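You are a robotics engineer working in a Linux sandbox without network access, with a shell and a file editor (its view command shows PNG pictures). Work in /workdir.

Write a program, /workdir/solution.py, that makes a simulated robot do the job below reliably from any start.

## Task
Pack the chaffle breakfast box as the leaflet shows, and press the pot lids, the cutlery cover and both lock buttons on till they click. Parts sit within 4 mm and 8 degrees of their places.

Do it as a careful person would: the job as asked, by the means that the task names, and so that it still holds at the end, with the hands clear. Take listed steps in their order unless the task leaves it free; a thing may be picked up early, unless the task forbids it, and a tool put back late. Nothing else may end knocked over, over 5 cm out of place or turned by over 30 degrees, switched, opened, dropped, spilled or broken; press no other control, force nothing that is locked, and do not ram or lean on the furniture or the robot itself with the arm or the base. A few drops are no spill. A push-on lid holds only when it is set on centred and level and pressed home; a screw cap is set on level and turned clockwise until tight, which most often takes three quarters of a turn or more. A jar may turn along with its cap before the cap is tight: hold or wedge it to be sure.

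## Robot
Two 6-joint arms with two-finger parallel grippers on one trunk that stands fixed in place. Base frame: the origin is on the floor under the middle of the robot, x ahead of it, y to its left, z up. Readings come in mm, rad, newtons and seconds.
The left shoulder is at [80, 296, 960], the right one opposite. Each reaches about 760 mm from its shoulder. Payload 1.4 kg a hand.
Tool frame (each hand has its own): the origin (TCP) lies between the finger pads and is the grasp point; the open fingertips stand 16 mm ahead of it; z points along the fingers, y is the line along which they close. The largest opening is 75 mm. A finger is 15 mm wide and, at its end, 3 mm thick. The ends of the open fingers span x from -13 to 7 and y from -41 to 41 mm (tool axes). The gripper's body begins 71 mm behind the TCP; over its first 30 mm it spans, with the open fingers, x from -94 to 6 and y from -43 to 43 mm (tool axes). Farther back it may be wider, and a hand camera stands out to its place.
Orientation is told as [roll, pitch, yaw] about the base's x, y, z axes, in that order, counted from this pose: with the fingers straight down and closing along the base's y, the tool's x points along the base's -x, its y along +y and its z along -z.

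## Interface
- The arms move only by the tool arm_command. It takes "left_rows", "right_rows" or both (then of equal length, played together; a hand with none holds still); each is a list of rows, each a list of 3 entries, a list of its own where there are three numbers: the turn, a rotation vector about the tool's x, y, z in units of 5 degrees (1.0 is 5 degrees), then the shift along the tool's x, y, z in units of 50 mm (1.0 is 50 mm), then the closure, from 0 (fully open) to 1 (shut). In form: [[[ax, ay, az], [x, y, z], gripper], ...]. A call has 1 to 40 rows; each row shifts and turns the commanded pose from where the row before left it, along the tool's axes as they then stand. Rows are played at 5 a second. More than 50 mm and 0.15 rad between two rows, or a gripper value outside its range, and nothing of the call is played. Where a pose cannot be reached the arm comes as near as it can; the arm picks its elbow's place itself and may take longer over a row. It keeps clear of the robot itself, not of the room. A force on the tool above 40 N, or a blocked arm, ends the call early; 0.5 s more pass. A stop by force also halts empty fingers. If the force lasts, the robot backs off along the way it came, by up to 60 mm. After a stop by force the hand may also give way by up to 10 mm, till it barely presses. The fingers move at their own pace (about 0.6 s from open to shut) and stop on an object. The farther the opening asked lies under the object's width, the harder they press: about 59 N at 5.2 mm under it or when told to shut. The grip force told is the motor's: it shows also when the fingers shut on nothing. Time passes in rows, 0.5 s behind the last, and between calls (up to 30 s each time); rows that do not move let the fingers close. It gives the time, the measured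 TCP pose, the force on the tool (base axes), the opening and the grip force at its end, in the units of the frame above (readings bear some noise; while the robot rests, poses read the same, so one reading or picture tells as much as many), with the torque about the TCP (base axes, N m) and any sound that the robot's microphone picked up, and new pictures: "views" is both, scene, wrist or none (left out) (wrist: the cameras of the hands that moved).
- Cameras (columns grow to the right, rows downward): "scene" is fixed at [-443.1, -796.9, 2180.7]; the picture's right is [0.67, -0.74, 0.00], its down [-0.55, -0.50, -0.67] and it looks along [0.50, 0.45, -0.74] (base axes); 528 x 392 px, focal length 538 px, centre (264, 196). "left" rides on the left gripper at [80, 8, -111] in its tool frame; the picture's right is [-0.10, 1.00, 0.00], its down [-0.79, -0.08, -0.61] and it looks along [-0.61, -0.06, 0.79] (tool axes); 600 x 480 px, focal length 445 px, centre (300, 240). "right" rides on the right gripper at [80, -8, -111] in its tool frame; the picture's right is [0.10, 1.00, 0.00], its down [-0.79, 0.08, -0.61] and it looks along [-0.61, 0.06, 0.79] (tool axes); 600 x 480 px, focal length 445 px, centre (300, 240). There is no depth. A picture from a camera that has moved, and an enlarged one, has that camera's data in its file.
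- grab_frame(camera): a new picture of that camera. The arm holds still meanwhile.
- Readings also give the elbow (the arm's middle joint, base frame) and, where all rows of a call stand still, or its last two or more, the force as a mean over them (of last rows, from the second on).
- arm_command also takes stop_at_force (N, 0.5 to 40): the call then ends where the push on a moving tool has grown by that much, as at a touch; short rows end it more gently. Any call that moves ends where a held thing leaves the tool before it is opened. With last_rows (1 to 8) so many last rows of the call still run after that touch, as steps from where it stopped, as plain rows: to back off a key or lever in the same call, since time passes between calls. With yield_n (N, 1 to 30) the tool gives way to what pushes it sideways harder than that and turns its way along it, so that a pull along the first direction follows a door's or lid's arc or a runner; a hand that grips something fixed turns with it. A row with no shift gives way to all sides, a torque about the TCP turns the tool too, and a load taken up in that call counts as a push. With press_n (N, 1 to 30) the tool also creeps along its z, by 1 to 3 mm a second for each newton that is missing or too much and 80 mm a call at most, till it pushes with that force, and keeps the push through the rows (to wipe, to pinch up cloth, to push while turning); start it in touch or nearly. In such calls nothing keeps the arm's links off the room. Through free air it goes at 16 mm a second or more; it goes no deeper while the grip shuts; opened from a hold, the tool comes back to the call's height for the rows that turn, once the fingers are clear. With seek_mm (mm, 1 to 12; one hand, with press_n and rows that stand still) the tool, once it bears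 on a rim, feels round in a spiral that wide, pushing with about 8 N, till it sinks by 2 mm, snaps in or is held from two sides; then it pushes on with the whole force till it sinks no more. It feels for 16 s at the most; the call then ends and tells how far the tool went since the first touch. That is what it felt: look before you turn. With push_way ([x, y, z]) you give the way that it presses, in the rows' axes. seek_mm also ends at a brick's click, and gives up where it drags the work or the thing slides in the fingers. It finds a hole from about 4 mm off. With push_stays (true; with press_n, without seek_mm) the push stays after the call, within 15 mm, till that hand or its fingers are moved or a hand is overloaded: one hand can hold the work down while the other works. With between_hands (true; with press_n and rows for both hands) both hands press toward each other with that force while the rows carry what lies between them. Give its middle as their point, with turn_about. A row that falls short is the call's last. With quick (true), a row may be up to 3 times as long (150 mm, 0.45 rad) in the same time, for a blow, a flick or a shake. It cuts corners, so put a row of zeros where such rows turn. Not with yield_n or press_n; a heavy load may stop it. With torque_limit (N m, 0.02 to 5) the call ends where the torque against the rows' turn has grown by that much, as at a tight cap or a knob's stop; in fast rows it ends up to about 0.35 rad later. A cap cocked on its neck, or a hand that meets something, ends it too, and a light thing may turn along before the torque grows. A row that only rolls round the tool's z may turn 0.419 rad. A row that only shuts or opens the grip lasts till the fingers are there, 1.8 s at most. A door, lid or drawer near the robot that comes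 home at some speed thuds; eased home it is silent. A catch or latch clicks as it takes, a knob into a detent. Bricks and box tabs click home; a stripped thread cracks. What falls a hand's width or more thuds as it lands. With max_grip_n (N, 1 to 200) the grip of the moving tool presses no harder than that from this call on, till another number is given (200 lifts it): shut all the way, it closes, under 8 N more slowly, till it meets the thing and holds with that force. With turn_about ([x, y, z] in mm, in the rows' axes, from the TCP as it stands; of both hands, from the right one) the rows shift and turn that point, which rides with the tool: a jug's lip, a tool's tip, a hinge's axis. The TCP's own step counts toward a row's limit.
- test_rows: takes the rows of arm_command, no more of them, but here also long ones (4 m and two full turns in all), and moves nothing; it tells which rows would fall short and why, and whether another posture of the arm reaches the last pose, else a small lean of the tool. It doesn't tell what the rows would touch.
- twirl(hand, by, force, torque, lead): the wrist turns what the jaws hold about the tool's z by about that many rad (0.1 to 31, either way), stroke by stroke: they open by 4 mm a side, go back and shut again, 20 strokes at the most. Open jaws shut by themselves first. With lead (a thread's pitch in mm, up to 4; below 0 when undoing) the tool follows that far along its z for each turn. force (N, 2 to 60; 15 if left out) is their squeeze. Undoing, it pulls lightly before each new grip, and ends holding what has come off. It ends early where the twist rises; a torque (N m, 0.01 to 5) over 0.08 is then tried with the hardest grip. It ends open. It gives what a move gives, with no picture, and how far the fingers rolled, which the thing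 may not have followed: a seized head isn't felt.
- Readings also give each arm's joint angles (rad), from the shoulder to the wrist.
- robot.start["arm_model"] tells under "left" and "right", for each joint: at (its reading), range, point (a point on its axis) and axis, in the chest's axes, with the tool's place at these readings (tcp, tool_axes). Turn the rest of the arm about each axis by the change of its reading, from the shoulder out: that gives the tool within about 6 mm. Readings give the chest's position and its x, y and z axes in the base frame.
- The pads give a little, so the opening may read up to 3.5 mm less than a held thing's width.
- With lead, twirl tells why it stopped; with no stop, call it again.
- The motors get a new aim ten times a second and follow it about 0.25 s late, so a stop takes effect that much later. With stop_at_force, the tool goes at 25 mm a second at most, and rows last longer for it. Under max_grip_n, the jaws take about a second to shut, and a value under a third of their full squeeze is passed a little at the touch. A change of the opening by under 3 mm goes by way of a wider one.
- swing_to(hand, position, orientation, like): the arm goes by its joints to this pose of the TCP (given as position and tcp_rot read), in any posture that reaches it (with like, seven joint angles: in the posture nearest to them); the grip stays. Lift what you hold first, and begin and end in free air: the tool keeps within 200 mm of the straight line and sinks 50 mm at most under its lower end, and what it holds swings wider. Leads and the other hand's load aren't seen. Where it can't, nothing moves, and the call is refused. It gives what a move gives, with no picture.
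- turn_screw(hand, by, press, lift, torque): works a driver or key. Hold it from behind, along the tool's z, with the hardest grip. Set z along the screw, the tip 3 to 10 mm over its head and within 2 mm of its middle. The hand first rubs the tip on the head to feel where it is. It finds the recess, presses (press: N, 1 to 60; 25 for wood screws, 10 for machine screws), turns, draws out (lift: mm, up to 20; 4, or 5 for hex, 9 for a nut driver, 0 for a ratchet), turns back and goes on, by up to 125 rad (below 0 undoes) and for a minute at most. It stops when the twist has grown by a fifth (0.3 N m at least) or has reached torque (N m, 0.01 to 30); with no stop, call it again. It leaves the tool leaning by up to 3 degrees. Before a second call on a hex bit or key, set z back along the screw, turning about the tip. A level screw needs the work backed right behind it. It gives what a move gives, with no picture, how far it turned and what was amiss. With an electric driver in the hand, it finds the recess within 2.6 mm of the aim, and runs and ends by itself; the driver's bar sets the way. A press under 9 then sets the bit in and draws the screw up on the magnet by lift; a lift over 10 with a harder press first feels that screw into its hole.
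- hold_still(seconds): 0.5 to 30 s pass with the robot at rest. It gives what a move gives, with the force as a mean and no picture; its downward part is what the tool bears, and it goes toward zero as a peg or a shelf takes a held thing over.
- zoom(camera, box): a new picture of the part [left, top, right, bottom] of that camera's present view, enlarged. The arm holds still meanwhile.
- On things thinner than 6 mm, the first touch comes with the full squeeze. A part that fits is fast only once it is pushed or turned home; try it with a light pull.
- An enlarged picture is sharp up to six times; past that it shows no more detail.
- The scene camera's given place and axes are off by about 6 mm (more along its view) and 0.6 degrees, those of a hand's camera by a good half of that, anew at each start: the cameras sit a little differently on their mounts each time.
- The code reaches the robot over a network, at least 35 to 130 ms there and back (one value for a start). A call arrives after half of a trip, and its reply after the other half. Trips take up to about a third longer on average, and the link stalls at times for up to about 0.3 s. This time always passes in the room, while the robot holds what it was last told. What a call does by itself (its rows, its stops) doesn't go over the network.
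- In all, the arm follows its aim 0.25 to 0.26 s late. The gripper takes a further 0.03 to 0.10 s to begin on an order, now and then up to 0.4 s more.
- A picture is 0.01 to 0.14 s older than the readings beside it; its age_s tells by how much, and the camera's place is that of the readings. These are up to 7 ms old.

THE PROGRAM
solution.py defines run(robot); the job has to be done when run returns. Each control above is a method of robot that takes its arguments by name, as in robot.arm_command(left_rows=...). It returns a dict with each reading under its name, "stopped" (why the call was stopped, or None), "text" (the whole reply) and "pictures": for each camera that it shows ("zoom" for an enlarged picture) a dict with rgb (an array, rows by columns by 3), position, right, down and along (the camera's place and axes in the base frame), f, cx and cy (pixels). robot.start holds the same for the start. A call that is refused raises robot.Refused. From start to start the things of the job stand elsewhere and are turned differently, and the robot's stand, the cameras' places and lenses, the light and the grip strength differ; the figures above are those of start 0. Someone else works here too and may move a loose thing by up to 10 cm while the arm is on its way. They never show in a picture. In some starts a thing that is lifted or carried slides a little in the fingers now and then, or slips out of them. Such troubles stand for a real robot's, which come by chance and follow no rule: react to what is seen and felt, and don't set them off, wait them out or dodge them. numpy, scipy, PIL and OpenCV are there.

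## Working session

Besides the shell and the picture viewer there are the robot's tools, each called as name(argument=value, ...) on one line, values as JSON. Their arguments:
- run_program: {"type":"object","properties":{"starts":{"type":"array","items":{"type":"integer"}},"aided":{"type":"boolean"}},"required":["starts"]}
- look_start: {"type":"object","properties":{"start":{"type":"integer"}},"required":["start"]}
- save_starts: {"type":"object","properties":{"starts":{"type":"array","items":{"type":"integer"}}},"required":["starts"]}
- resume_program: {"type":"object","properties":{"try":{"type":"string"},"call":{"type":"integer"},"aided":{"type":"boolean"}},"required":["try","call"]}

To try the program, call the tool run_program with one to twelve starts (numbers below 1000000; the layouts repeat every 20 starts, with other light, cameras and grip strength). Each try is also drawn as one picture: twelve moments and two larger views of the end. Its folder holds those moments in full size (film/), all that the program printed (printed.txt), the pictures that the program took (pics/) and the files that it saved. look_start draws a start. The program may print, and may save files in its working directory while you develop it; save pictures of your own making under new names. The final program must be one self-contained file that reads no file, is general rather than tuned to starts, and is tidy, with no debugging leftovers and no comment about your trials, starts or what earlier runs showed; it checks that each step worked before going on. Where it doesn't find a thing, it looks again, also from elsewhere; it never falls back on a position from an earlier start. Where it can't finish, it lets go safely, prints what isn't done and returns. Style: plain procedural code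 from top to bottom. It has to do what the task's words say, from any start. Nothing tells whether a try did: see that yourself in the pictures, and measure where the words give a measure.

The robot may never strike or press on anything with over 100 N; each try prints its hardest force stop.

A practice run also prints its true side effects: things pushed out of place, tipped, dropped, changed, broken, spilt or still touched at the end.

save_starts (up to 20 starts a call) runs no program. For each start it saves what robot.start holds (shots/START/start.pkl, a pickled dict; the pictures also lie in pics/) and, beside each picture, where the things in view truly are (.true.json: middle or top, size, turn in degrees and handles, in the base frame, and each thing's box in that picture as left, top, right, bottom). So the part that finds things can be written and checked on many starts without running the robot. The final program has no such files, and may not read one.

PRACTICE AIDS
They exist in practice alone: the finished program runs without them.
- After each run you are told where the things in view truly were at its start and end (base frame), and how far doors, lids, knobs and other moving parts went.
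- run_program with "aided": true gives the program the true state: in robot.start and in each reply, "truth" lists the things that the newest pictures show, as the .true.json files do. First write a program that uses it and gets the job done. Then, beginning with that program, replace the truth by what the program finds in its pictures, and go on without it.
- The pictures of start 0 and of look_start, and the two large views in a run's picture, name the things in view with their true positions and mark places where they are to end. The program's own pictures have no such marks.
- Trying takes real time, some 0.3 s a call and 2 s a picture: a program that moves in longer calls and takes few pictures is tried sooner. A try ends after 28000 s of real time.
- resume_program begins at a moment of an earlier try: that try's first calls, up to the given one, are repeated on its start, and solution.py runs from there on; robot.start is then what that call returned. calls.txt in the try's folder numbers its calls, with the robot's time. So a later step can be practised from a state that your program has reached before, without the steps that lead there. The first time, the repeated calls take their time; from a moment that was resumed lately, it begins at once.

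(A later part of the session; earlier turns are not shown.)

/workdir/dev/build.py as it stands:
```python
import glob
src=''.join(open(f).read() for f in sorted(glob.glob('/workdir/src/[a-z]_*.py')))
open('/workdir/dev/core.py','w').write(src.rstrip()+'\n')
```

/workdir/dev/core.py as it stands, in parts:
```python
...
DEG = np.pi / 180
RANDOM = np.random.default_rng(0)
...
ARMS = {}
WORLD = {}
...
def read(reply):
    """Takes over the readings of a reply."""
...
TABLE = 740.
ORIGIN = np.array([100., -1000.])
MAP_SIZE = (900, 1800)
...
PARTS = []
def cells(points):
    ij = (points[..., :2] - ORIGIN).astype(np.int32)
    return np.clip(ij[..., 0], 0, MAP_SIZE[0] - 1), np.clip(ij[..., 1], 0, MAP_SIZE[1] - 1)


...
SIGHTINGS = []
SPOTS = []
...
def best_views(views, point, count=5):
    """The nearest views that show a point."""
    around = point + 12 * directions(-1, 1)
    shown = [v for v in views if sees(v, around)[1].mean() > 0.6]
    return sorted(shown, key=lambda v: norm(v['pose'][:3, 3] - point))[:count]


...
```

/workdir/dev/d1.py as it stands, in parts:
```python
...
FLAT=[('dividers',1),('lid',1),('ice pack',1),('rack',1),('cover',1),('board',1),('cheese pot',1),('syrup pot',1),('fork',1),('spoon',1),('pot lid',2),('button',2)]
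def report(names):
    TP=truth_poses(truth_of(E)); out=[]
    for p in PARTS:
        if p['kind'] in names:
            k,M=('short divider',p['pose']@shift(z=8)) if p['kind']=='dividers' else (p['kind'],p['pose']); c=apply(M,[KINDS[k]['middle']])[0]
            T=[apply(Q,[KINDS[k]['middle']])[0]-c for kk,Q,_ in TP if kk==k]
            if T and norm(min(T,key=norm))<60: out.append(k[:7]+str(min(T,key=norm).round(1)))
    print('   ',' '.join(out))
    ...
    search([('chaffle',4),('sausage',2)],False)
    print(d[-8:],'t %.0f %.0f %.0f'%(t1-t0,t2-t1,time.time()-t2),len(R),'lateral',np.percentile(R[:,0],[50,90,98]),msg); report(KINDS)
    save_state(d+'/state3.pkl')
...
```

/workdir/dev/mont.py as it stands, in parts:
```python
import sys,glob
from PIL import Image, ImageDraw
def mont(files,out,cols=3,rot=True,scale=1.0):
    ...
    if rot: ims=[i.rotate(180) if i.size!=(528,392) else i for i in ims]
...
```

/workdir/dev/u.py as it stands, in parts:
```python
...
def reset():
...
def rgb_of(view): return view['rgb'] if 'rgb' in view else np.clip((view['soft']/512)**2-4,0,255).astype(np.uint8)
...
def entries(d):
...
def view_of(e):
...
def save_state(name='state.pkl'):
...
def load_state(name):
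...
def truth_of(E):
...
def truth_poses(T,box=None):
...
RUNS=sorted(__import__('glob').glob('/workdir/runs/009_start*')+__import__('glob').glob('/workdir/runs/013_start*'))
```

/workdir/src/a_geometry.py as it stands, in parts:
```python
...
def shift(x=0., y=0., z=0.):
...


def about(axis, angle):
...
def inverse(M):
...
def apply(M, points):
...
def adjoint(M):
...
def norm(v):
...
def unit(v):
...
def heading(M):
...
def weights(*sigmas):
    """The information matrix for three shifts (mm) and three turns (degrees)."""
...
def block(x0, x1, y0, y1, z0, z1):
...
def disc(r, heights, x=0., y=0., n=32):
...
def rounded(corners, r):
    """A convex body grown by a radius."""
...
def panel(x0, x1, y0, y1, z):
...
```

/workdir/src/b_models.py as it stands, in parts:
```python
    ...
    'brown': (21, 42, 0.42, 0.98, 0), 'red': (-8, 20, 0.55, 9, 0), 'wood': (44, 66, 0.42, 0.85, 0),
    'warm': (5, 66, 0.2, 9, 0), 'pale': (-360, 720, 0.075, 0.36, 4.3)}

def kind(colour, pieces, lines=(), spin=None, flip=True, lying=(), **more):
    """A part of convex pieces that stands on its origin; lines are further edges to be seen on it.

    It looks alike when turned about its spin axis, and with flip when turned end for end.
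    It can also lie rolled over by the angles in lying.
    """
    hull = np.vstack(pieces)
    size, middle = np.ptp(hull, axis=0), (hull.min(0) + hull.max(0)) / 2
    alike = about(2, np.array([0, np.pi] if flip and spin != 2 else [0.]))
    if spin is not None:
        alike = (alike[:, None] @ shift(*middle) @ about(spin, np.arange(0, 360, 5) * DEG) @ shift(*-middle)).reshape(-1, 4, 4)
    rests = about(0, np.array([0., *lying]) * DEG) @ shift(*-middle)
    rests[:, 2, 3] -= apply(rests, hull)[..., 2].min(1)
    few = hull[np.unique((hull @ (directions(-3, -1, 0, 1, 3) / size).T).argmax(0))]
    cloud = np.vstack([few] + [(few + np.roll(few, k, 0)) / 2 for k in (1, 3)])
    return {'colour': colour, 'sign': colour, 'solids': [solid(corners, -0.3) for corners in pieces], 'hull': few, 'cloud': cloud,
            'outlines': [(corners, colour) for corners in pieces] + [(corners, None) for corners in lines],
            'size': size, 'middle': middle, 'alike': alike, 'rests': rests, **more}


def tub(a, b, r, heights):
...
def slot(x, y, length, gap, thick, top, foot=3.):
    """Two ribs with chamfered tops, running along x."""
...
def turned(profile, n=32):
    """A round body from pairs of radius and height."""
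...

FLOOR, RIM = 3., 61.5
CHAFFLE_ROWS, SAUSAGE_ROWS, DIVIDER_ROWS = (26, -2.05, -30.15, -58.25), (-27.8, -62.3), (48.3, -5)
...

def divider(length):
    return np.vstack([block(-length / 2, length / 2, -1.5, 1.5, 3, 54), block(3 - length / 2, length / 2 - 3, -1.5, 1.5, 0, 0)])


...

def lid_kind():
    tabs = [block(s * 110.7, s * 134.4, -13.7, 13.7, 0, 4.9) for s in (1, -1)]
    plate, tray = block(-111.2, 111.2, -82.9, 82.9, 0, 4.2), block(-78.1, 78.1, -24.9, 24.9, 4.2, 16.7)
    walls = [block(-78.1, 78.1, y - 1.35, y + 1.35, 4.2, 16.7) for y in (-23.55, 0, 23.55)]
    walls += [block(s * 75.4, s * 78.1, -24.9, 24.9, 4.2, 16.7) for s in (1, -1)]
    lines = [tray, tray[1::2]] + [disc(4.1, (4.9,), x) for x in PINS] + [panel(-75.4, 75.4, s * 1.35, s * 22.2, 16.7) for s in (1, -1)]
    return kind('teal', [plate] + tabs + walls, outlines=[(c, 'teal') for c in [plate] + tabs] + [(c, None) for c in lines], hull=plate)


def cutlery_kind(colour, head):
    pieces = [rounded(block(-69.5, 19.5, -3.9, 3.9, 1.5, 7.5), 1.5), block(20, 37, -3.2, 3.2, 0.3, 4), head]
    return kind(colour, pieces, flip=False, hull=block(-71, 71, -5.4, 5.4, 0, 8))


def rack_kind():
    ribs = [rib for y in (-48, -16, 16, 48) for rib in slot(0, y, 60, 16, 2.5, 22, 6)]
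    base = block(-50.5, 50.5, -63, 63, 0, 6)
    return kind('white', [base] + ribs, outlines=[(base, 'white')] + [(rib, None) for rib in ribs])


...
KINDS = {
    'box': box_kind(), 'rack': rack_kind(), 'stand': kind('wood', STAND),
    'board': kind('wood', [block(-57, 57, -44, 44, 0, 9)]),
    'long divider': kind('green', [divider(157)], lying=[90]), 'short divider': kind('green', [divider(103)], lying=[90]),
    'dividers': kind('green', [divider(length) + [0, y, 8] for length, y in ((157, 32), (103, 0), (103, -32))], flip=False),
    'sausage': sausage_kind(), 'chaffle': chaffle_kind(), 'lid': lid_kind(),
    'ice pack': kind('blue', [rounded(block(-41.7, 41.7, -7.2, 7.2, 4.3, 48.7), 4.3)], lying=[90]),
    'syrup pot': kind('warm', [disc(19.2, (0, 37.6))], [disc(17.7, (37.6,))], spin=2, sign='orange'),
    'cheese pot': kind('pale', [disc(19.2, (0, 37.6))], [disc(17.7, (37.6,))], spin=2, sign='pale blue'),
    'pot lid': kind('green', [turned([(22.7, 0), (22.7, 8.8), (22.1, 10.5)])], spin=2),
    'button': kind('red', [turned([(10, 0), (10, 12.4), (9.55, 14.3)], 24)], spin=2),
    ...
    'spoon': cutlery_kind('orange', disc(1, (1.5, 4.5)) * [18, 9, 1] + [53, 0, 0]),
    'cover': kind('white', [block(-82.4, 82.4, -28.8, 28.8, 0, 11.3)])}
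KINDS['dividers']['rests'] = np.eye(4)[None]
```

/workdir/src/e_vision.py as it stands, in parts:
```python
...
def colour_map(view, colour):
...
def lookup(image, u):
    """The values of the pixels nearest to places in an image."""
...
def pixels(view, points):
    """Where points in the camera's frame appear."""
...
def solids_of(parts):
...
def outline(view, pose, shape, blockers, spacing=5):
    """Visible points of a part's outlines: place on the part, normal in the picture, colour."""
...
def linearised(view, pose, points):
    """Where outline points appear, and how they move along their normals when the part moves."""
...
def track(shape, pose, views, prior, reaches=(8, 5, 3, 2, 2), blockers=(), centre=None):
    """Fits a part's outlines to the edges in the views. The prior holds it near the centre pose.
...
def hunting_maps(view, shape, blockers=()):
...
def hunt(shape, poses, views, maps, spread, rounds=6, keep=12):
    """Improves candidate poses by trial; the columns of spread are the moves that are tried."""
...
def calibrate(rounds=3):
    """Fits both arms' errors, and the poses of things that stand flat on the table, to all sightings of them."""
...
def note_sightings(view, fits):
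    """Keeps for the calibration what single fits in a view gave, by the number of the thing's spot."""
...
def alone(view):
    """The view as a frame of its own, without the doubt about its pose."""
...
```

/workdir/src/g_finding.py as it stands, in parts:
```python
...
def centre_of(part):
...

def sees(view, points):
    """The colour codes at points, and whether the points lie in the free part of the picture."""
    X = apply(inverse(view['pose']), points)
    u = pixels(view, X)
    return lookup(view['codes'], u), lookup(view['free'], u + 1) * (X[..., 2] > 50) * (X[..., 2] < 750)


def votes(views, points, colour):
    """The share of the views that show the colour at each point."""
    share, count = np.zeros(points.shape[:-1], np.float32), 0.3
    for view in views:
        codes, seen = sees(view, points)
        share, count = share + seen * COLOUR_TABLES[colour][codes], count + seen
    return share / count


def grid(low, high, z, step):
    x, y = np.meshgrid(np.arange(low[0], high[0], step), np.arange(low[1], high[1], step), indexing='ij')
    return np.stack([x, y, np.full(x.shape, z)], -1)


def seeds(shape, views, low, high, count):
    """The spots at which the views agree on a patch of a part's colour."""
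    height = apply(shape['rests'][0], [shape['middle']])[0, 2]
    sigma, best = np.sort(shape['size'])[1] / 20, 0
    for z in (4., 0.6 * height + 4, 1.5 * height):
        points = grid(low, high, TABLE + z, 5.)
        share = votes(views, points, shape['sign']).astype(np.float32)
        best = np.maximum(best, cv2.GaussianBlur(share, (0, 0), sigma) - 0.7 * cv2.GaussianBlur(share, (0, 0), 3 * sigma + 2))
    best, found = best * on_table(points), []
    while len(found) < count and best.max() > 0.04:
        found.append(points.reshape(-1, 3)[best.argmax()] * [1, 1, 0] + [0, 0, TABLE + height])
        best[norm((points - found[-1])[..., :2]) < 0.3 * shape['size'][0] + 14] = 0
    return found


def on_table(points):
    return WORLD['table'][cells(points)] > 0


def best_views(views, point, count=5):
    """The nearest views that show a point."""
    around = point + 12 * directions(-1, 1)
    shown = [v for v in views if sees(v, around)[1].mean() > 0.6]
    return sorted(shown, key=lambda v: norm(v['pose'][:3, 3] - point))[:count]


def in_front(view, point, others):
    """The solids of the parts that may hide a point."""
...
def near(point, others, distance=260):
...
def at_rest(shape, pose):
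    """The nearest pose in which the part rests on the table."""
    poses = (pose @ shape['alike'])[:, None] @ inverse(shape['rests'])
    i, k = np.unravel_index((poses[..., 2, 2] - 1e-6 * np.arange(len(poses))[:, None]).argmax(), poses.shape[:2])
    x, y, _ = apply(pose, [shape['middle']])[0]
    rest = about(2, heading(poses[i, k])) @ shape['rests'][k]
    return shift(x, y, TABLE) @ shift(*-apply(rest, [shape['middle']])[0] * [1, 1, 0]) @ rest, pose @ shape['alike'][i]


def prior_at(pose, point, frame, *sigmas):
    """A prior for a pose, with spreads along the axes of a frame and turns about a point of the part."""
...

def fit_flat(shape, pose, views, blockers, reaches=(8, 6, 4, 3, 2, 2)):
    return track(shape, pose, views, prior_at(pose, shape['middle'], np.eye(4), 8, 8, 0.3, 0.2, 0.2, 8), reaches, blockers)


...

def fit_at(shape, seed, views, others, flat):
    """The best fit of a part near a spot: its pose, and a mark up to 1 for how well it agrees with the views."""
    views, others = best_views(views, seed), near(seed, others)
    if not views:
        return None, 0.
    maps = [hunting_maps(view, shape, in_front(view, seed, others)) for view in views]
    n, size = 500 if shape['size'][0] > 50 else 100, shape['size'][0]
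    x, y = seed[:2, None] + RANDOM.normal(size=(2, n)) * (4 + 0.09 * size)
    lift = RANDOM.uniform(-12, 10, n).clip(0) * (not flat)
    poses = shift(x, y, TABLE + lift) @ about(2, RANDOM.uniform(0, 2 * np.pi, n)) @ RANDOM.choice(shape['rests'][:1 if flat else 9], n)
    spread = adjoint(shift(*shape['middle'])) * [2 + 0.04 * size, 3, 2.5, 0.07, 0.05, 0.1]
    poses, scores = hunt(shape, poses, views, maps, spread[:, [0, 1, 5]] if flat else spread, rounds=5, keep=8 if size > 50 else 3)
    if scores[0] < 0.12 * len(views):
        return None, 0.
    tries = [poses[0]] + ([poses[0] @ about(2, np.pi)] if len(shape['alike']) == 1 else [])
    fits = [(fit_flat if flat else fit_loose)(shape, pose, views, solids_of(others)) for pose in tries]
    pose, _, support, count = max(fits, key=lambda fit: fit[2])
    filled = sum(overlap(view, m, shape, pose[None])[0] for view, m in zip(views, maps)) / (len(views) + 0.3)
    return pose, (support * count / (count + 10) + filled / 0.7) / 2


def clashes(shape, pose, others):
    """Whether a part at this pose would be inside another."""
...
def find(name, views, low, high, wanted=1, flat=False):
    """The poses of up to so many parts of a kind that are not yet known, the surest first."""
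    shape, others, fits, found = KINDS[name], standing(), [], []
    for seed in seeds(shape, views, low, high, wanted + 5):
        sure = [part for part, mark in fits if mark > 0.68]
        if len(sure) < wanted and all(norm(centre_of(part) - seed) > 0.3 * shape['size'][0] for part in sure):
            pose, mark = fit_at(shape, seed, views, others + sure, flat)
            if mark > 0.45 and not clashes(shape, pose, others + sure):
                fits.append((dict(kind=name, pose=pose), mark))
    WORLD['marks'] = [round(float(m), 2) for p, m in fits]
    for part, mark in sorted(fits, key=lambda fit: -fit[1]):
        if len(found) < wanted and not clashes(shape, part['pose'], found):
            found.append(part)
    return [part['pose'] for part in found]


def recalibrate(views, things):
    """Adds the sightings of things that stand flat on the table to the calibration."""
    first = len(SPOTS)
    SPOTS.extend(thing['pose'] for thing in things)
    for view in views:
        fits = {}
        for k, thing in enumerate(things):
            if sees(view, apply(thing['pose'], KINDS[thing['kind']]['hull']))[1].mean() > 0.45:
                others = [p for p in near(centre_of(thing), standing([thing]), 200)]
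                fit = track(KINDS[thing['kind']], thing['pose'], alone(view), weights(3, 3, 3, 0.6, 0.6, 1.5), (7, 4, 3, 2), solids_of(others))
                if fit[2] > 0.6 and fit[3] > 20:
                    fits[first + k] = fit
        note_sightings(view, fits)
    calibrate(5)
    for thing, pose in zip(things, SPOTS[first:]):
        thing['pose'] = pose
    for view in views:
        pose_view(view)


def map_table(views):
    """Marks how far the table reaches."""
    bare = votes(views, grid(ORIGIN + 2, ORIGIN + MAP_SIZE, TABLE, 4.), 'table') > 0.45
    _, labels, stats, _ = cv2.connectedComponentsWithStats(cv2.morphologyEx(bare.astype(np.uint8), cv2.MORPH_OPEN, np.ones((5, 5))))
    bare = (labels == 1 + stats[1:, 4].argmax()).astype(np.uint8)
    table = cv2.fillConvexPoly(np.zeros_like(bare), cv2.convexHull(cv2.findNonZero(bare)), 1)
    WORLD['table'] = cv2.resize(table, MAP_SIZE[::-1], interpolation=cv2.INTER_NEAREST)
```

```bash
cd /workdir && python3 - <<'EOF'
s=open('src/b_models.py').read()
a=s.index("FLOOR, RIM =");b=s.index("def divider(")
s=s[:a]+'''FLOOR, RIM = 3., 61.2
CHAFFLE_ROWS, SAUSAGE_ROWS, DIVIDER_ROWS = (26, -2, -30, -58), (-27.7, -62), (48, -5)
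RINGS, RING_ROW, PINS = (29.7, 81.7), 38.3, (-123.3, 123.3)


def box_kind():
    a, b, wall = 111., 82.8, 2.5
    ribs = [rib for y in CHAFFLE_ROWS for rib in slot(-55.2, y, 50.2, 15.5, 2.4, 18)]
    ribs += [rib for y in SAUSAGE_ROWS for rib in slot(55.2, y, 40, 22.5, 2.4, 11.9)]
    for s, y in zip((-1, 1), DIVIDER_ROWS):
        ribs += slot(s * 17, y, 18, 4.3, 2.6, 17.4) + slot(s * (a - wall - 3.1), y, 6.2, 4.3, 2.6, 54.8)
        ribs += [rib[:, [1, 0, 2]] for rib in slot(s * (b - wall - 3.1), 0, 6.2, 4.3, 2.6, 54.8)]
    tabs = [rounded(block(s * (a - 1), s * 133, -12.4, 12.4, 54.4, 59.8), 1.2) for s in (1, -1)]
    pins = [turned([(3, RIM), (3, 73.7), (1.4, 76.6)], 12) + [x, 0, 0] for x in PINS]
    rings = [disc(23.3, (FLOOR, 10.1), x, RING_ROW) for x in RINGS]
    walls = [block(-a + 2, a - 2, s * (b - wall), s * (b - 0.2), 0.5, RIM - 0.3) for s in (1, -1)]
    walls += [block(s * (a - wall), s * (a - 0.2), -b + 2, b - 2, 0.5, RIM - 0.3) for s in (1, -1)]
    profile = ((1.9, 0), (0.6, 0.6), (0, 1.9), (0, RIM - 1.3), (0.4, RIM - 0.4), (1.3, RIM))
    outlines = [(np.vstack([tub(a - k, b - k, 5.5 - k, (z,)) for k, z in profile]), 'white'), (tub(a - 2.15, b - 2.15, 4, (RIM - 0.4,)), None)]
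    outlines += list(zip(rings + tabs, ('orange', 'pale blue', 'white', 'white'))) + [(c, None) for c in pins + ribs]
    return kind('white', walls + ribs + tabs + pins + [block(-a + 2, a - 2, -b + 2, b - 2, 0.5, FLOOR - 0.5)],
                outlines=outlines, hull=block(-a, a, -b, b, 0, RIM))


'''+s[b:]
a=s.index("def lid_kind");b=s.index("def cutlery_kind")
s=s[:a]+'''def lid_kind():
    tabs = [block(s * 110.3, s * 134, -13.6, 13.6, 0, 4.9) for s in (1, -1)]
    plate, tray = block(-110.8, 110.8, -82.7, 82.7, 0, 4.2), block(-77.7, 77.7, -24.8, 24.8, 4.2, 16.7)
    walls = [block(-77.7, 77.7, y - 1.3, y + 1.3, 4.2, 16.7) for y in (-23.5, 0, 23.5)]
    walls += [block(s * 75.1, s * 77.7, -24.8, 24.8, 4.2, 16.7) for s in (1, -1)]
    lines = [tray, tray[1::2]] + [disc(4.1, (4.9,), x) for x in PINS] + [panel(-75.1, 75.1, s * 1.3, s * 22.2, 16.7) for s in (1, -1)]
    return kind('teal', [plate] + tabs + walls, outlines=[(c, 'teal') for c in [plate] + tabs] + [(c, None) for c in lines], hull=plate)


'''+s[b:]
s=s.replace("block(-82.4, 82.4, -28.8, 28.8, 0, 11.3)","block(-81.8, 81.8, -28.6, 28.6, 0, 11.6)").replace("disc(19.2, (0, 37.6))","disc(19.1, (0, 37.6))").replace("(22.7, 0), (22.7, 8.8), (22.1, 10.5)","(22.6, 0), (22.6, 9), (22, 10.7)")
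open('src/b_models.py','w').write(s)
s=open('dev/u.py').read()
s+='''def recal(d):
    reset(); load_state(d+'/state.pkl'); E=entries(d); old=list(SIGHTINGS); SIGHTINGS.clear()
    for a in ARMS.values():
        if len(a['errors'])==30: a['errors']=np.r_[a['errors'],0,0,0]
    for e in E:
        m=[s for s in old if s[0]==e['hand'] and norm(s[1]-e['states'][e['hand']][0])<1e-6]
        if m and e['tag'] in('find','cal'):
            v=view_of(e); k,seen,_=m[0][3][0]
            note_sightings(v,{k:track(KINDS['box'],v['pose']@seen,alone(v),weights(10,10,10,2,2,2),(4,3,2,2,2))})
    calibrate(6); WORLD['box']['pose']=SPOTS[-1]; PARTS[:]=[WORLD['box']]; save_state(d+'/state2.pkl')
def crops(V,point,half=60,items=(),colour=None,n=4,size=240):
    out=[]
    for v in best_views(V,np.array(point,float),n):
        X=apply(inverse(v['pose']),[point])[0]; u=pixels(v,X); w=half*v['f']/X[2]; s=size/2/w
        M=np.float32([[s,0,size/2-s*u[0]],[0,s,size/2-s*u[1]]]); im=cv2.warpAffine(rgb_of(v),M,(size,size),flags=cv2.INTER_CUBIC)
        for shape,pose,*col in items:
            P=outline(v,pose,shape,[],5/s)
            for p in linearised(v,pose,P)[0]: cv2.circle(im,tuple(int(round(a)) for a in (M[:,:2]@p+M[:,2])*16),10,col[0] if col else (255,0,255),-1,cv2.LINE_AA,4)
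        out.append(im)
        if colour: out.append(cv2.warpAffine(np.dstack([(colour_map(v,colour)*255).astype(np.uint8)]*3),M,(size,size)))
    return out+[np.zeros((size,size,3),np.uint8)]*(n*(1+bool(colour))-len(out))
'''
open('dev/u.py','w').write(s)
EOF
cd dev && python3 build.py && python3 -c "
from u import *
for d in RUNS: recal(d)
" && cat > d2.py <<'EOF'
from u import *
import sys
ims=[]
for a in sys.argv[1:]:
    s,name,*k=a.split(','); d=[r for r in RUNS if r.split('start')[1]==s][0]
    reset(); load_state(d+'/state3.pkl'); E=entries(d); V=[view_of(e) for e in E if e['tag']=='survey']
    T=[P for kk,P,t in truth_poses(truth_of(E)) if kk==name]
    c=apply(T[int(k[0]) if k else 0],[KINDS[name]['middle']])[0] if T else [WORLD['box']['pose'][0,3]-100,WORLD['box']['pose'][1,3]+230,750]
    ims+=crops(V,c,max(40,KINDS[name]['size'][0]*.65),[(KINDS[p['kind']],p['pose']) for p in PARTS if p['kind']==name],KINDS[name]['colour'],size=220)
mont(ims,'/tmp/m.png',8,rot=False)
EOF
python3 d2.py 6,spoon 4,spoon 17,fork "6,syrup pot" "1,cheese pot" 8,rack 1,chaffle,1
```

```text
(no output)
```

View /tmp/m.png

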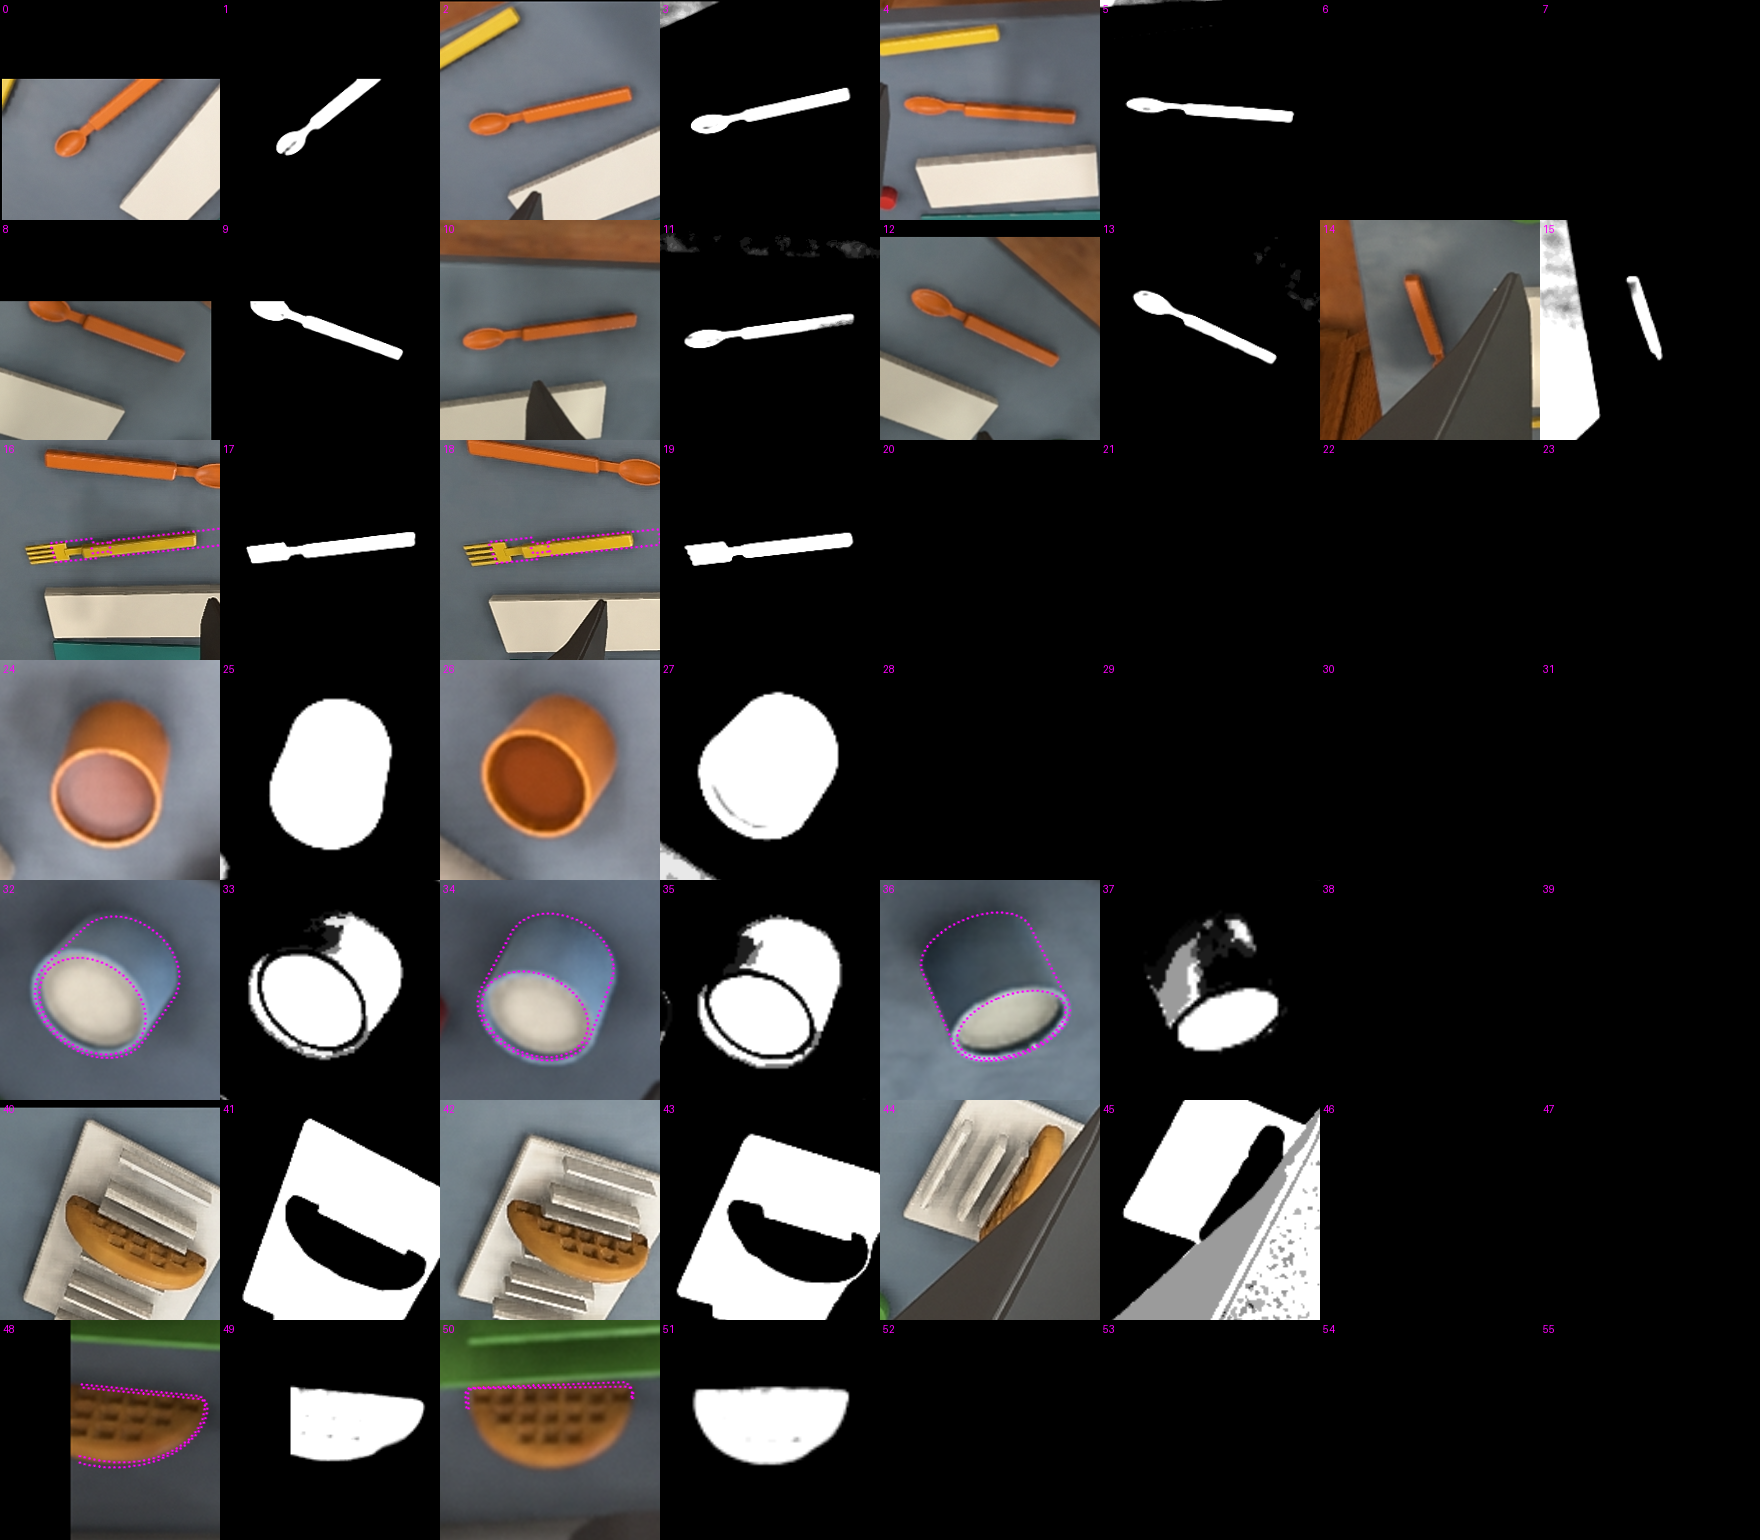

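```bash
cd /workdir && python3 - <<'EOF'
s=open('src/b_models.py').read()
s=s.replace("spin=2, sign='pale blue')","spin=2, sign=('white', 0.9))").replace("spin=2, sign='orange')","spin=2, sign=('warm', 0.5))").replace(", sign=('warm', 0.5))",")")
s=s.replace("'sign': colour,","'sign': (colour, 0.5),").replace("(-360, 720, 0.075, 0.36, 4.3)","(-360, 720, 0.07, 0.36, 3.8)")
s=s.replace("outlines=[(base, 'white')] + [(rib, None) for rib in ribs])","outlines=[(base, 'white')] + [(rib, None) for rib in ribs], sign=('white', 0.25))")
open('src/b_models.py','w').write(s)
s=open('src/g_finding.py').read()
a=s.index("def sees(");b=s.index("def best_views(")
s=s[:a]+'''def sees(view, points):
    """Whether points lie in the free part of the picture."""
    X = apply(inverse(view['pose']), points)
    return lookup(view['free'], pixels(view, X) + 1) * (X[..., 2] > 50) * (X[..., 2] < 750)


def votes(views, colour, low, size, z, step):
    """A map of a level at height z: for each cell, the share of the views that show the colour there."""
    share, count = 0, 0.3
    for view in views:
        M = (inverse(view['pose']) @ shift(low[0], low[1], z))[:3, [1, 0, 3]] * [step, step, 1]
        depth = M[2, 0] * np.arange(size[1]) + M[2, 1] * np.arange(size[0])[:, None] + M[2, 2]
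        M[:2] = M[:2] * view['f'] + np.outer(view['centre'], M[2])
        seen, shown = (cv2.warpPerspective(image, M, (int(size[1]), int(size[0])), flags=cv2.WARP_INVERSE_MAP)
                       for image in (view['free'][1:-1, 1:-1], colour_map(view, colour)))
        seen = seen * ((depth > 50) & (depth < 750))
        share, count = share + seen * shown, count + seen
    return (share / count).astype(np.float32)


def seeds(shape, views, low, high, count, flat):
    """Poses at which a part's footprint matches a patch of its colour on which the views agree."""
    step, (colour, level) = 3., shape['sign']
    size, best, poses = ((np.array(high) - low) / step).astype(int), [], []
    for rest in shape['rests'][:1 if flat else 9]:
        corners = apply(rest, shape['hull'])
        share = votes(views, colour, low, size, TABLE + level * corners[:, 2].max() + 3 * (not flat), step)
        half = int(norm(corners[:, :2]).max() / step) + 6
        for yaw in np.arange(0, 1 if len(shape['alike']) == 72 else 180, 10) * DEG:
            foot = cv2.convexHull((apply(about(2, yaw), corners)[:, 1::-1] / step + half).round().astype(np.int32))
            foot = cv2.fillConvexPoly(np.zeros((2 * half + 1,) * 2, np.float32), foot, 1)
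            around = cv2.dilate(foot, np.ones((11, 11))) - cv2.dilate(foot, np.ones((3, 3)))
            best.append(cv2.filter2D(share, -1, foot / foot.sum() - around / around.sum(), borderType=cv2.BORDER_CONSTANT))
            poses.append(about(2, yaw) @ rest)
    points = np.stack(np.indices(size), -1) * step + low
    which, best, found = np.argmax(best, 0), np.max(best, 0) * WORLD['table'][cells(points)], []
    while len(found) < count and best.max() > 0.12:
        i = np.unravel_index(best.argmax(), size)
        found.append(shift(*points[i], TABLE) @ poses[which[i]])
        best[norm(points - points[i]) < 0.2 * shape['size'][0] + 14] = 0
    return found


'''+s[b:]
s=s.replace("sees(v, around)[1].mean()","sees(v, around).mean()").replace("KINDS[thing['kind']]['hull']))[1].mean()","KINDS[thing['kind']]['hull'])).mean()")
a=s.index("def fit_at(");b=s.index("    if scores[0] < 0.12")
s=s[:a]+'''def fit_at(shape, seed, views, others, flat):
    """The best fit of a part near a pose, and a mark up to 1 for how well it agrees with the views."""
    middle = apply(seed, [shape['middle']])[0]
    views, others = best_views(views, middle), near(middle, others)
    if not views:
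        return None, 0.
    maps = [hunting_maps(view, shape, in_front(view, middle, others)) for view in views]
    size = shape['size'][0]
    n = 300 if size > 50 else 60
    x, y = middle[:2, None] + RANDOM.normal(size=(2, n)) * (3 + 0.02 * size)
    lift = RANDOM.uniform(-12, 10, n).clip(0) * (not flat)
    yaw = RANDOM.normal(size=n) * RANDOM.choice([0.05, 0.15, 0.8], n) + RANDOM.choice([0, np.pi], n)
    poses = shift(x, y, middle[2] + lift) @ about(2, yaw) @ shift(*-middle) @ seed
    spread = adjoint(shift(*shape['middle'])) * [2 + 0.04 * size, 2.5, 2.5, 0.07, 0.05, 0.06]
    poses, scores = hunt(shape, poses, views, maps, spread[:, [0, 1, 5]] if flat else spread, rounds=4, keep=6 if size > 50 else 3)
'''+s[b:]
s=s.replace("""    for seed in seeds(shape, views, low, high, wanted + 5):
        sure = [part for part, mark in fits if mark > 0.68]
        if len(sure) < wanted and all(norm(centre_of(part) - seed) > 0.3 * shape['size'][0] for part in sure):
""","""    for seed in seeds(shape, views, low, high, 2 * wanted + 5, flat):
        sure = [part for part, mark in fits if mark > 0.62]
        if len(sure) < wanted and not clashes(shape, seed, others + sure):
""")
s=s.replace("votes(views, grid(ORIGIN + 2, ORIGIN + MAP_SIZE, TABLE, 4.), 'table')","votes(views, 'table', ORIGIN + 2, np.array(MAP_SIZE) // 4, TABLE, 4.)")
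open('src/g_finding.py','w').write(s)
EOF
cd dev && python3 build.py && sed -i "s/; report(KINDS)/; report(KINDS)/; s/out.append(k\[:7\]+str(min(T,key=norm).round(1)))/e=min(T,key=norm); ERR.append(np.r_[c[:2]-WORLD['box']['pose'][:2,3],e]); out+=[k[:7]+str(e.round(1))]*int(norm(e)>3.2)/; s/^def report/ERR=[]\ndef report/" d1.py && cat >> d1.py <<'EOF'
ERR=np.array(ERR); ok=norm(ERR[:,2:])<5; A=np.c_[ERR[ok,:2]/100,np.ones(ok.sum())]; print('error per 100mm',np.linalg.lstsq(A,ERR[ok,2:4],rcond=None)[0].T, ERR[ok,2:].std(0))
EOF
(python3 d1.py 0 5 3 9 17 1 > /tmp/a.txt 2>&1 & python3 d1.py 2 4 6 7 8 10 > /tmp/b.txt 2>&1; wait); cat /tmp/a.txt /tmp/b.txt | cut -c1-380
```

```text
_start17 t 10 3 3 71 lateral [0.72 2.4  3.98]  divider[0.58, 0.47] lid[0.8] ice pac[0.55, 0.59, 0.54] rack[0.65] cover[0.9] board[0.72] cheese [0.45] syrup p[0.8] fork[0.68] spoon[0.63] pot lid[0.8, 0.68] button[0.76, 0.72] chaffle[0.72, 0.75, 0.64, 0.72] sausage[0.79, 0.83]
    chaffle[ 3.6  0.2 -0.1] chaffle[-1.2  0.1  6.1]
9_start3 t 7 2 3 61 lateral [0.65 1.26 1.7 ]  divider[0.68] lid[0.74] ice pac[0.59, 0.59] rack[0.64] cover[0.86] board[0.7] cheese [0.54] syrup p[0.83] fork[0.73] spoon[0.63] pot lid[0.83, 0.78] button[0.57, 0.59, 0.58] chaffle[0.79, 0.54, 0.64, 0.47, 0.72, 0.69] sausage[0.83, 0.82]
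    chaffle[-2.3 -0.3  3. ] chaffle[-3.7  0.2  5.2]
9_start9 t 11 2 3 65 lateral [0.89 1.44 1.92]  divider[0.58, 0.56] lid[0.78] ice pac[0.78] rack[0.77] cover[0.76] board[0.54] cheese [0.57] syrup p[0.85] fork[0.64] spoon[0.61, 0.61, 0.61] pot lid[0.85, 0.8] button[0.78, 0.65] chaffle[0.47, 0.77, 0.72, 0.51, 0.63, 0.7] sausage[0.79]MISSING
    lid[-0.8  3.1 -0.2] spoon[ 1.5  3.2 -0.6] chaffle[-3.   0.3  5.6] chaffle[-1.9  1.5  4.9]
3_start0 t 9 2 3 67 lateral [1.06 1.96 2.37]  divider[0.59, 0.7] lid[0.8] ice pac[0.82] rack[0.67] cover[0.82] board[0.8] cheese []MISSING syrup p[0.66] fork[0.57, 0.58, 0.48] spoon[0.63] pot lid[0.85, 0.82] button[0.74, 0.72] chaffle[0.72, 0.79, 0.74, 0.71] sausage[0.81, 0.81]
    chaffle[-0.3 -0.1  3.3]
3_start1 t 7 3 3 65 lateral [0.8  1.59 2.01]  divider[0.63] lid[0.83] ice pac[0.74] rack[0.65] cover[0.86] board[0.71] cheese [0.56] syrup p[0.76] fork[0.65] spoon[0.61, 0.61] pot lid[0.81, 0.62] button[0.73, 0.66] chaffle[0.66, 0.73, 0.69, 0.51, 0.68] sausage[0.76, 0.79]
    chaffle[-5.1 -5.5  5.9] chaffle[ 2.7 -1.2 -1.4] chaffle[ 6.4 -0.3 -3.5] chaffle[-11.7   3.9  12. ]
3_start5 t 9 2 3 74 lateral [0.97 1.83 2.75]  divider[0.5, 0.6, 0.58] lid[0.76] ice pac[0.68] rack[0.7] cover[0.87] board[0.7] cheese [0.65] syrup p[0.81] fork[0.68] spoon[0.59] pot lid[0.83, 0.84] button[0.79, 0.72] chaffle[0.72, 0.56, 0.69, 0.52, 0.75, 0.72] sausage[0.78, 0.83]
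    sausage[-3.6 -1.5  4.9]
error per 100mm [[-0.18 -0.11  0.47]
 [ 0.25 -0.22  0.42]] [1.12 1.04 0.68]
_start10 t 8 3 3 74 lateral [0.79 1.4  2.48]  divider[0.68] lid[0.74] ice pac[0.78] rack[0.54] cover[0.86] board[0.62, 0.62] cheese [0.63] syrup p[0.74] fork[0.66] spoon[0.62] pot lid[0.81, 0.79] button[0.78, 0.59] chaffle[0.68, 0.76, 0.75, 0.46, 0.68] sausage[0.78, 0.68]
    chaffle[-1.2 -1.7  3.1] chaffle[-0.6 -1.5  5.6] chaffle[-0.1 -2.5  3. ]
3_start2 t 10 3 2 70 lateral [0.77 1.6  1.91]  divider[0.65] lid[0.78] ice pac[0.89] rack[0.72] cover[0.88] board[0.52, 0.52, 0.51] cheese [0.67] syrup p[0.79] fork[0.64] spoon[0.49, 0.47] pot lid[0.83, 0.85] button[0.65, 0.63] chaffle[0.65, 0.77, 0.81, 0.71] sausage[0.82, 0.89]
    chaffle[-9.7  5.6  7.5]
3_start4 t 10 3 3 73 lateral [0.89 1.82 2.66]  divider[0.63] lid[0.82] ice pac[0.76] rack[0.69] cover[0.86] board[0.73] cheese [0.58] syrup p[0.83] fork[0.73] spoon[0.6, 0.58] pot lid[0.82, 0.82] button[0.57, 0.76] chaffle[0.74, 0.73, 0.69, 0.46, 0.73] sausage[0.83, 0.79]
    ice pac[ 4.6 -1.7 -0.4] chaffle[ 1.8 -0.1  3.7] chaffle[1.4 2.3 5.8] chaffle[ 3.4 -0.7 -0.1]
3_start6 t 13 3 4 64 lateral [1.   1.73 2.36]  divider[0.61, 0.6, 0.58] lid[0.81] ice pac[0.68] rack[0.51] cover[0.89] board[0.54, 0.54, 0.54] cheese [0.59] syrup p[0.82] fork[0.74] spoon[0.6] pot lid[0.77, 0.84] button[0.77, 0.66] chaffle[0.68, 0.7, 0.58, 0.54, 0.71, 0.6, 0.58] sausage[0.67, 0.72]
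    chaffle[ 6.1 -0.1 -4.3] chaffle[-14.5  -0.6  10.7]
3_start7 t 10 3 2 72 lateral [0.69 1.37 1.68]  divider[0.68] lid[0.8] ice pac[0.9] rack[0.77] cover[0.83] board[0.62, 0.58, 0.46] cheese [0.64] syrup p[0.65] fork[0.62, 0.62] spoon[0.6, 0.61] pot lid[0.89, 0.85] button[0.73, 0.72] chaffle[0.62, 0.8, 0.55, 0.75, 0.82] sausage[0.86]MISSING
    chaffle[-15.2  -7.3  20.8]
3_start8 t 8 2 2 80 lateral [0.51 1.18 1.92]  divider[0.69] lid[0.79] ice pac[0.9] rack[0.59] cover[0.89] board[0.75] cheese [0.58] syrup p[0.86] fork[0.71] spoon[0.59, 0.59, 0.55] pot lid[0.86, 0.88] button[0.71, 0.69] chaffle[0.63, 0.74, 0.71, 0.56, 0.8] sausage[0.89, 0.73]
    chaffle[-11.9   4.5  10. ]
error per 100mm [[ 0.    0.08  0.26]
 [ 0.01 -0.26  0.16]] [1.2  1.08 0.82]
```

```bash
cd /workdir && python3 - <<'EOF'
s=open('src/g_finding.py').read()
a=s.index("def fit_flat(");b=s.index("def fit_at(")
s=s[:a]+'''def dropped(shape, pose, others):
    """Where a part comes to rest on the table or on the low things that may bear it, and whether they do."""
    rest = at_rest(shape, pose)
    middle, body = apply(rest, [shape['middle']])[0], apply(rest, shape['cloud'])
    body = np.vstack([body, (body + middle) / 2 * [1, 1, 0] + [0, 0, TABLE]]) if body[:, 2].max() > TABLE + 30 else body
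    ground = np.full(len(body), TABLE)
    for other in others:
        if other['kind'] in ('rack', 'board', 'stand', 'lid', 'cover'):
            base, local = KINDS[other['kind']]['solids'][0][1].max(0), apply(inverse(other['pose']), body)
            ground = np.where((abs(local[:, :2]) < base[:2]).all(1), other['pose'][2, 3] + base[2], ground)
    if ground.max() < TABLE + 2:
        return rest, False
    along, tilts = about(2, heading(rest)), np.arange(-16, 17, 2) * DEG
    across = tilts if body[:, 2].max() < TABLE + 15 else np.zeros(1)
    leans = (along @ about(0, across)[:, None] @ about(1, tilts) @ inverse(along)).reshape(-1, 4, 4)
    heights = (ground - apply(leans, body - middle)[..., 2]).max(1)
    return shift(*middle[:2], heights.min()) @ leans[heights.argmin()] @ shift(*-middle) @ rest, True


def fit_flat(shape, pose, views, others, give=0.3):
    prior = prior_at(pose, shape['middle'], np.eye(4), 8, 8, give, give, give, 8)
    return track(shape, pose, views, prior, (8, 6, 4, 3, 2, 2), solids_of(others))


def fit_loose(shape, pose, views, others):
    """Tracks a part that lies about, as resting on what is under it unless the pictures speak against that."""
    free = track(shape, pose, views, prior_at(pose, shape['middle'], np.eye(4), 8, 8, 4, 5, 5, 8), (7, 5, 4, 3, 2, 2), solids_of(others))
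    middle = apply(free[0], [shape['middle']])[0]
    sight = np.mean([unit(view['pose'][:3, 3] - middle) for view in views], 0)
    rest = free[0]
    for _ in range(2):
        rest, borne = dropped(shape, rest, others)
        rest = shift(*(middle + sight / sight[2] * (apply(rest, [shape['middle']])[0, 2] - middle[2]) - apply(rest, [shape['middle']])[0])) @ rest
    resting = fit_flat(shape, rest, views, others, 2.5 if borne else 0.3)
    sunk = apply(free[0], shape['hull'])[:, 2].min() < TABLE - 2
    return resting if sunk or resting[2] > free[2] - 0.1 else free


'''+s[b:]
s=s.replace("(shape, pose, views, solids_of(others)) for pose in tries]","(shape, pose, views, others) for pose in tries]")
s=s.replace("[1, 1, 0]) @ rest, pose @ shape['alike'][i]","[1, 1, 0]) @ rest")
open('src/g_finding.py','w').write(s)
EOF
cd dev && python3 build.py && python3 d2.py "0,cheese pot" 7,sausage,0 7,sausage,1 9,sausage,0 9,sausage,1 "17,ice pack" 6,chaffle,3
```

```text
(no output)
```

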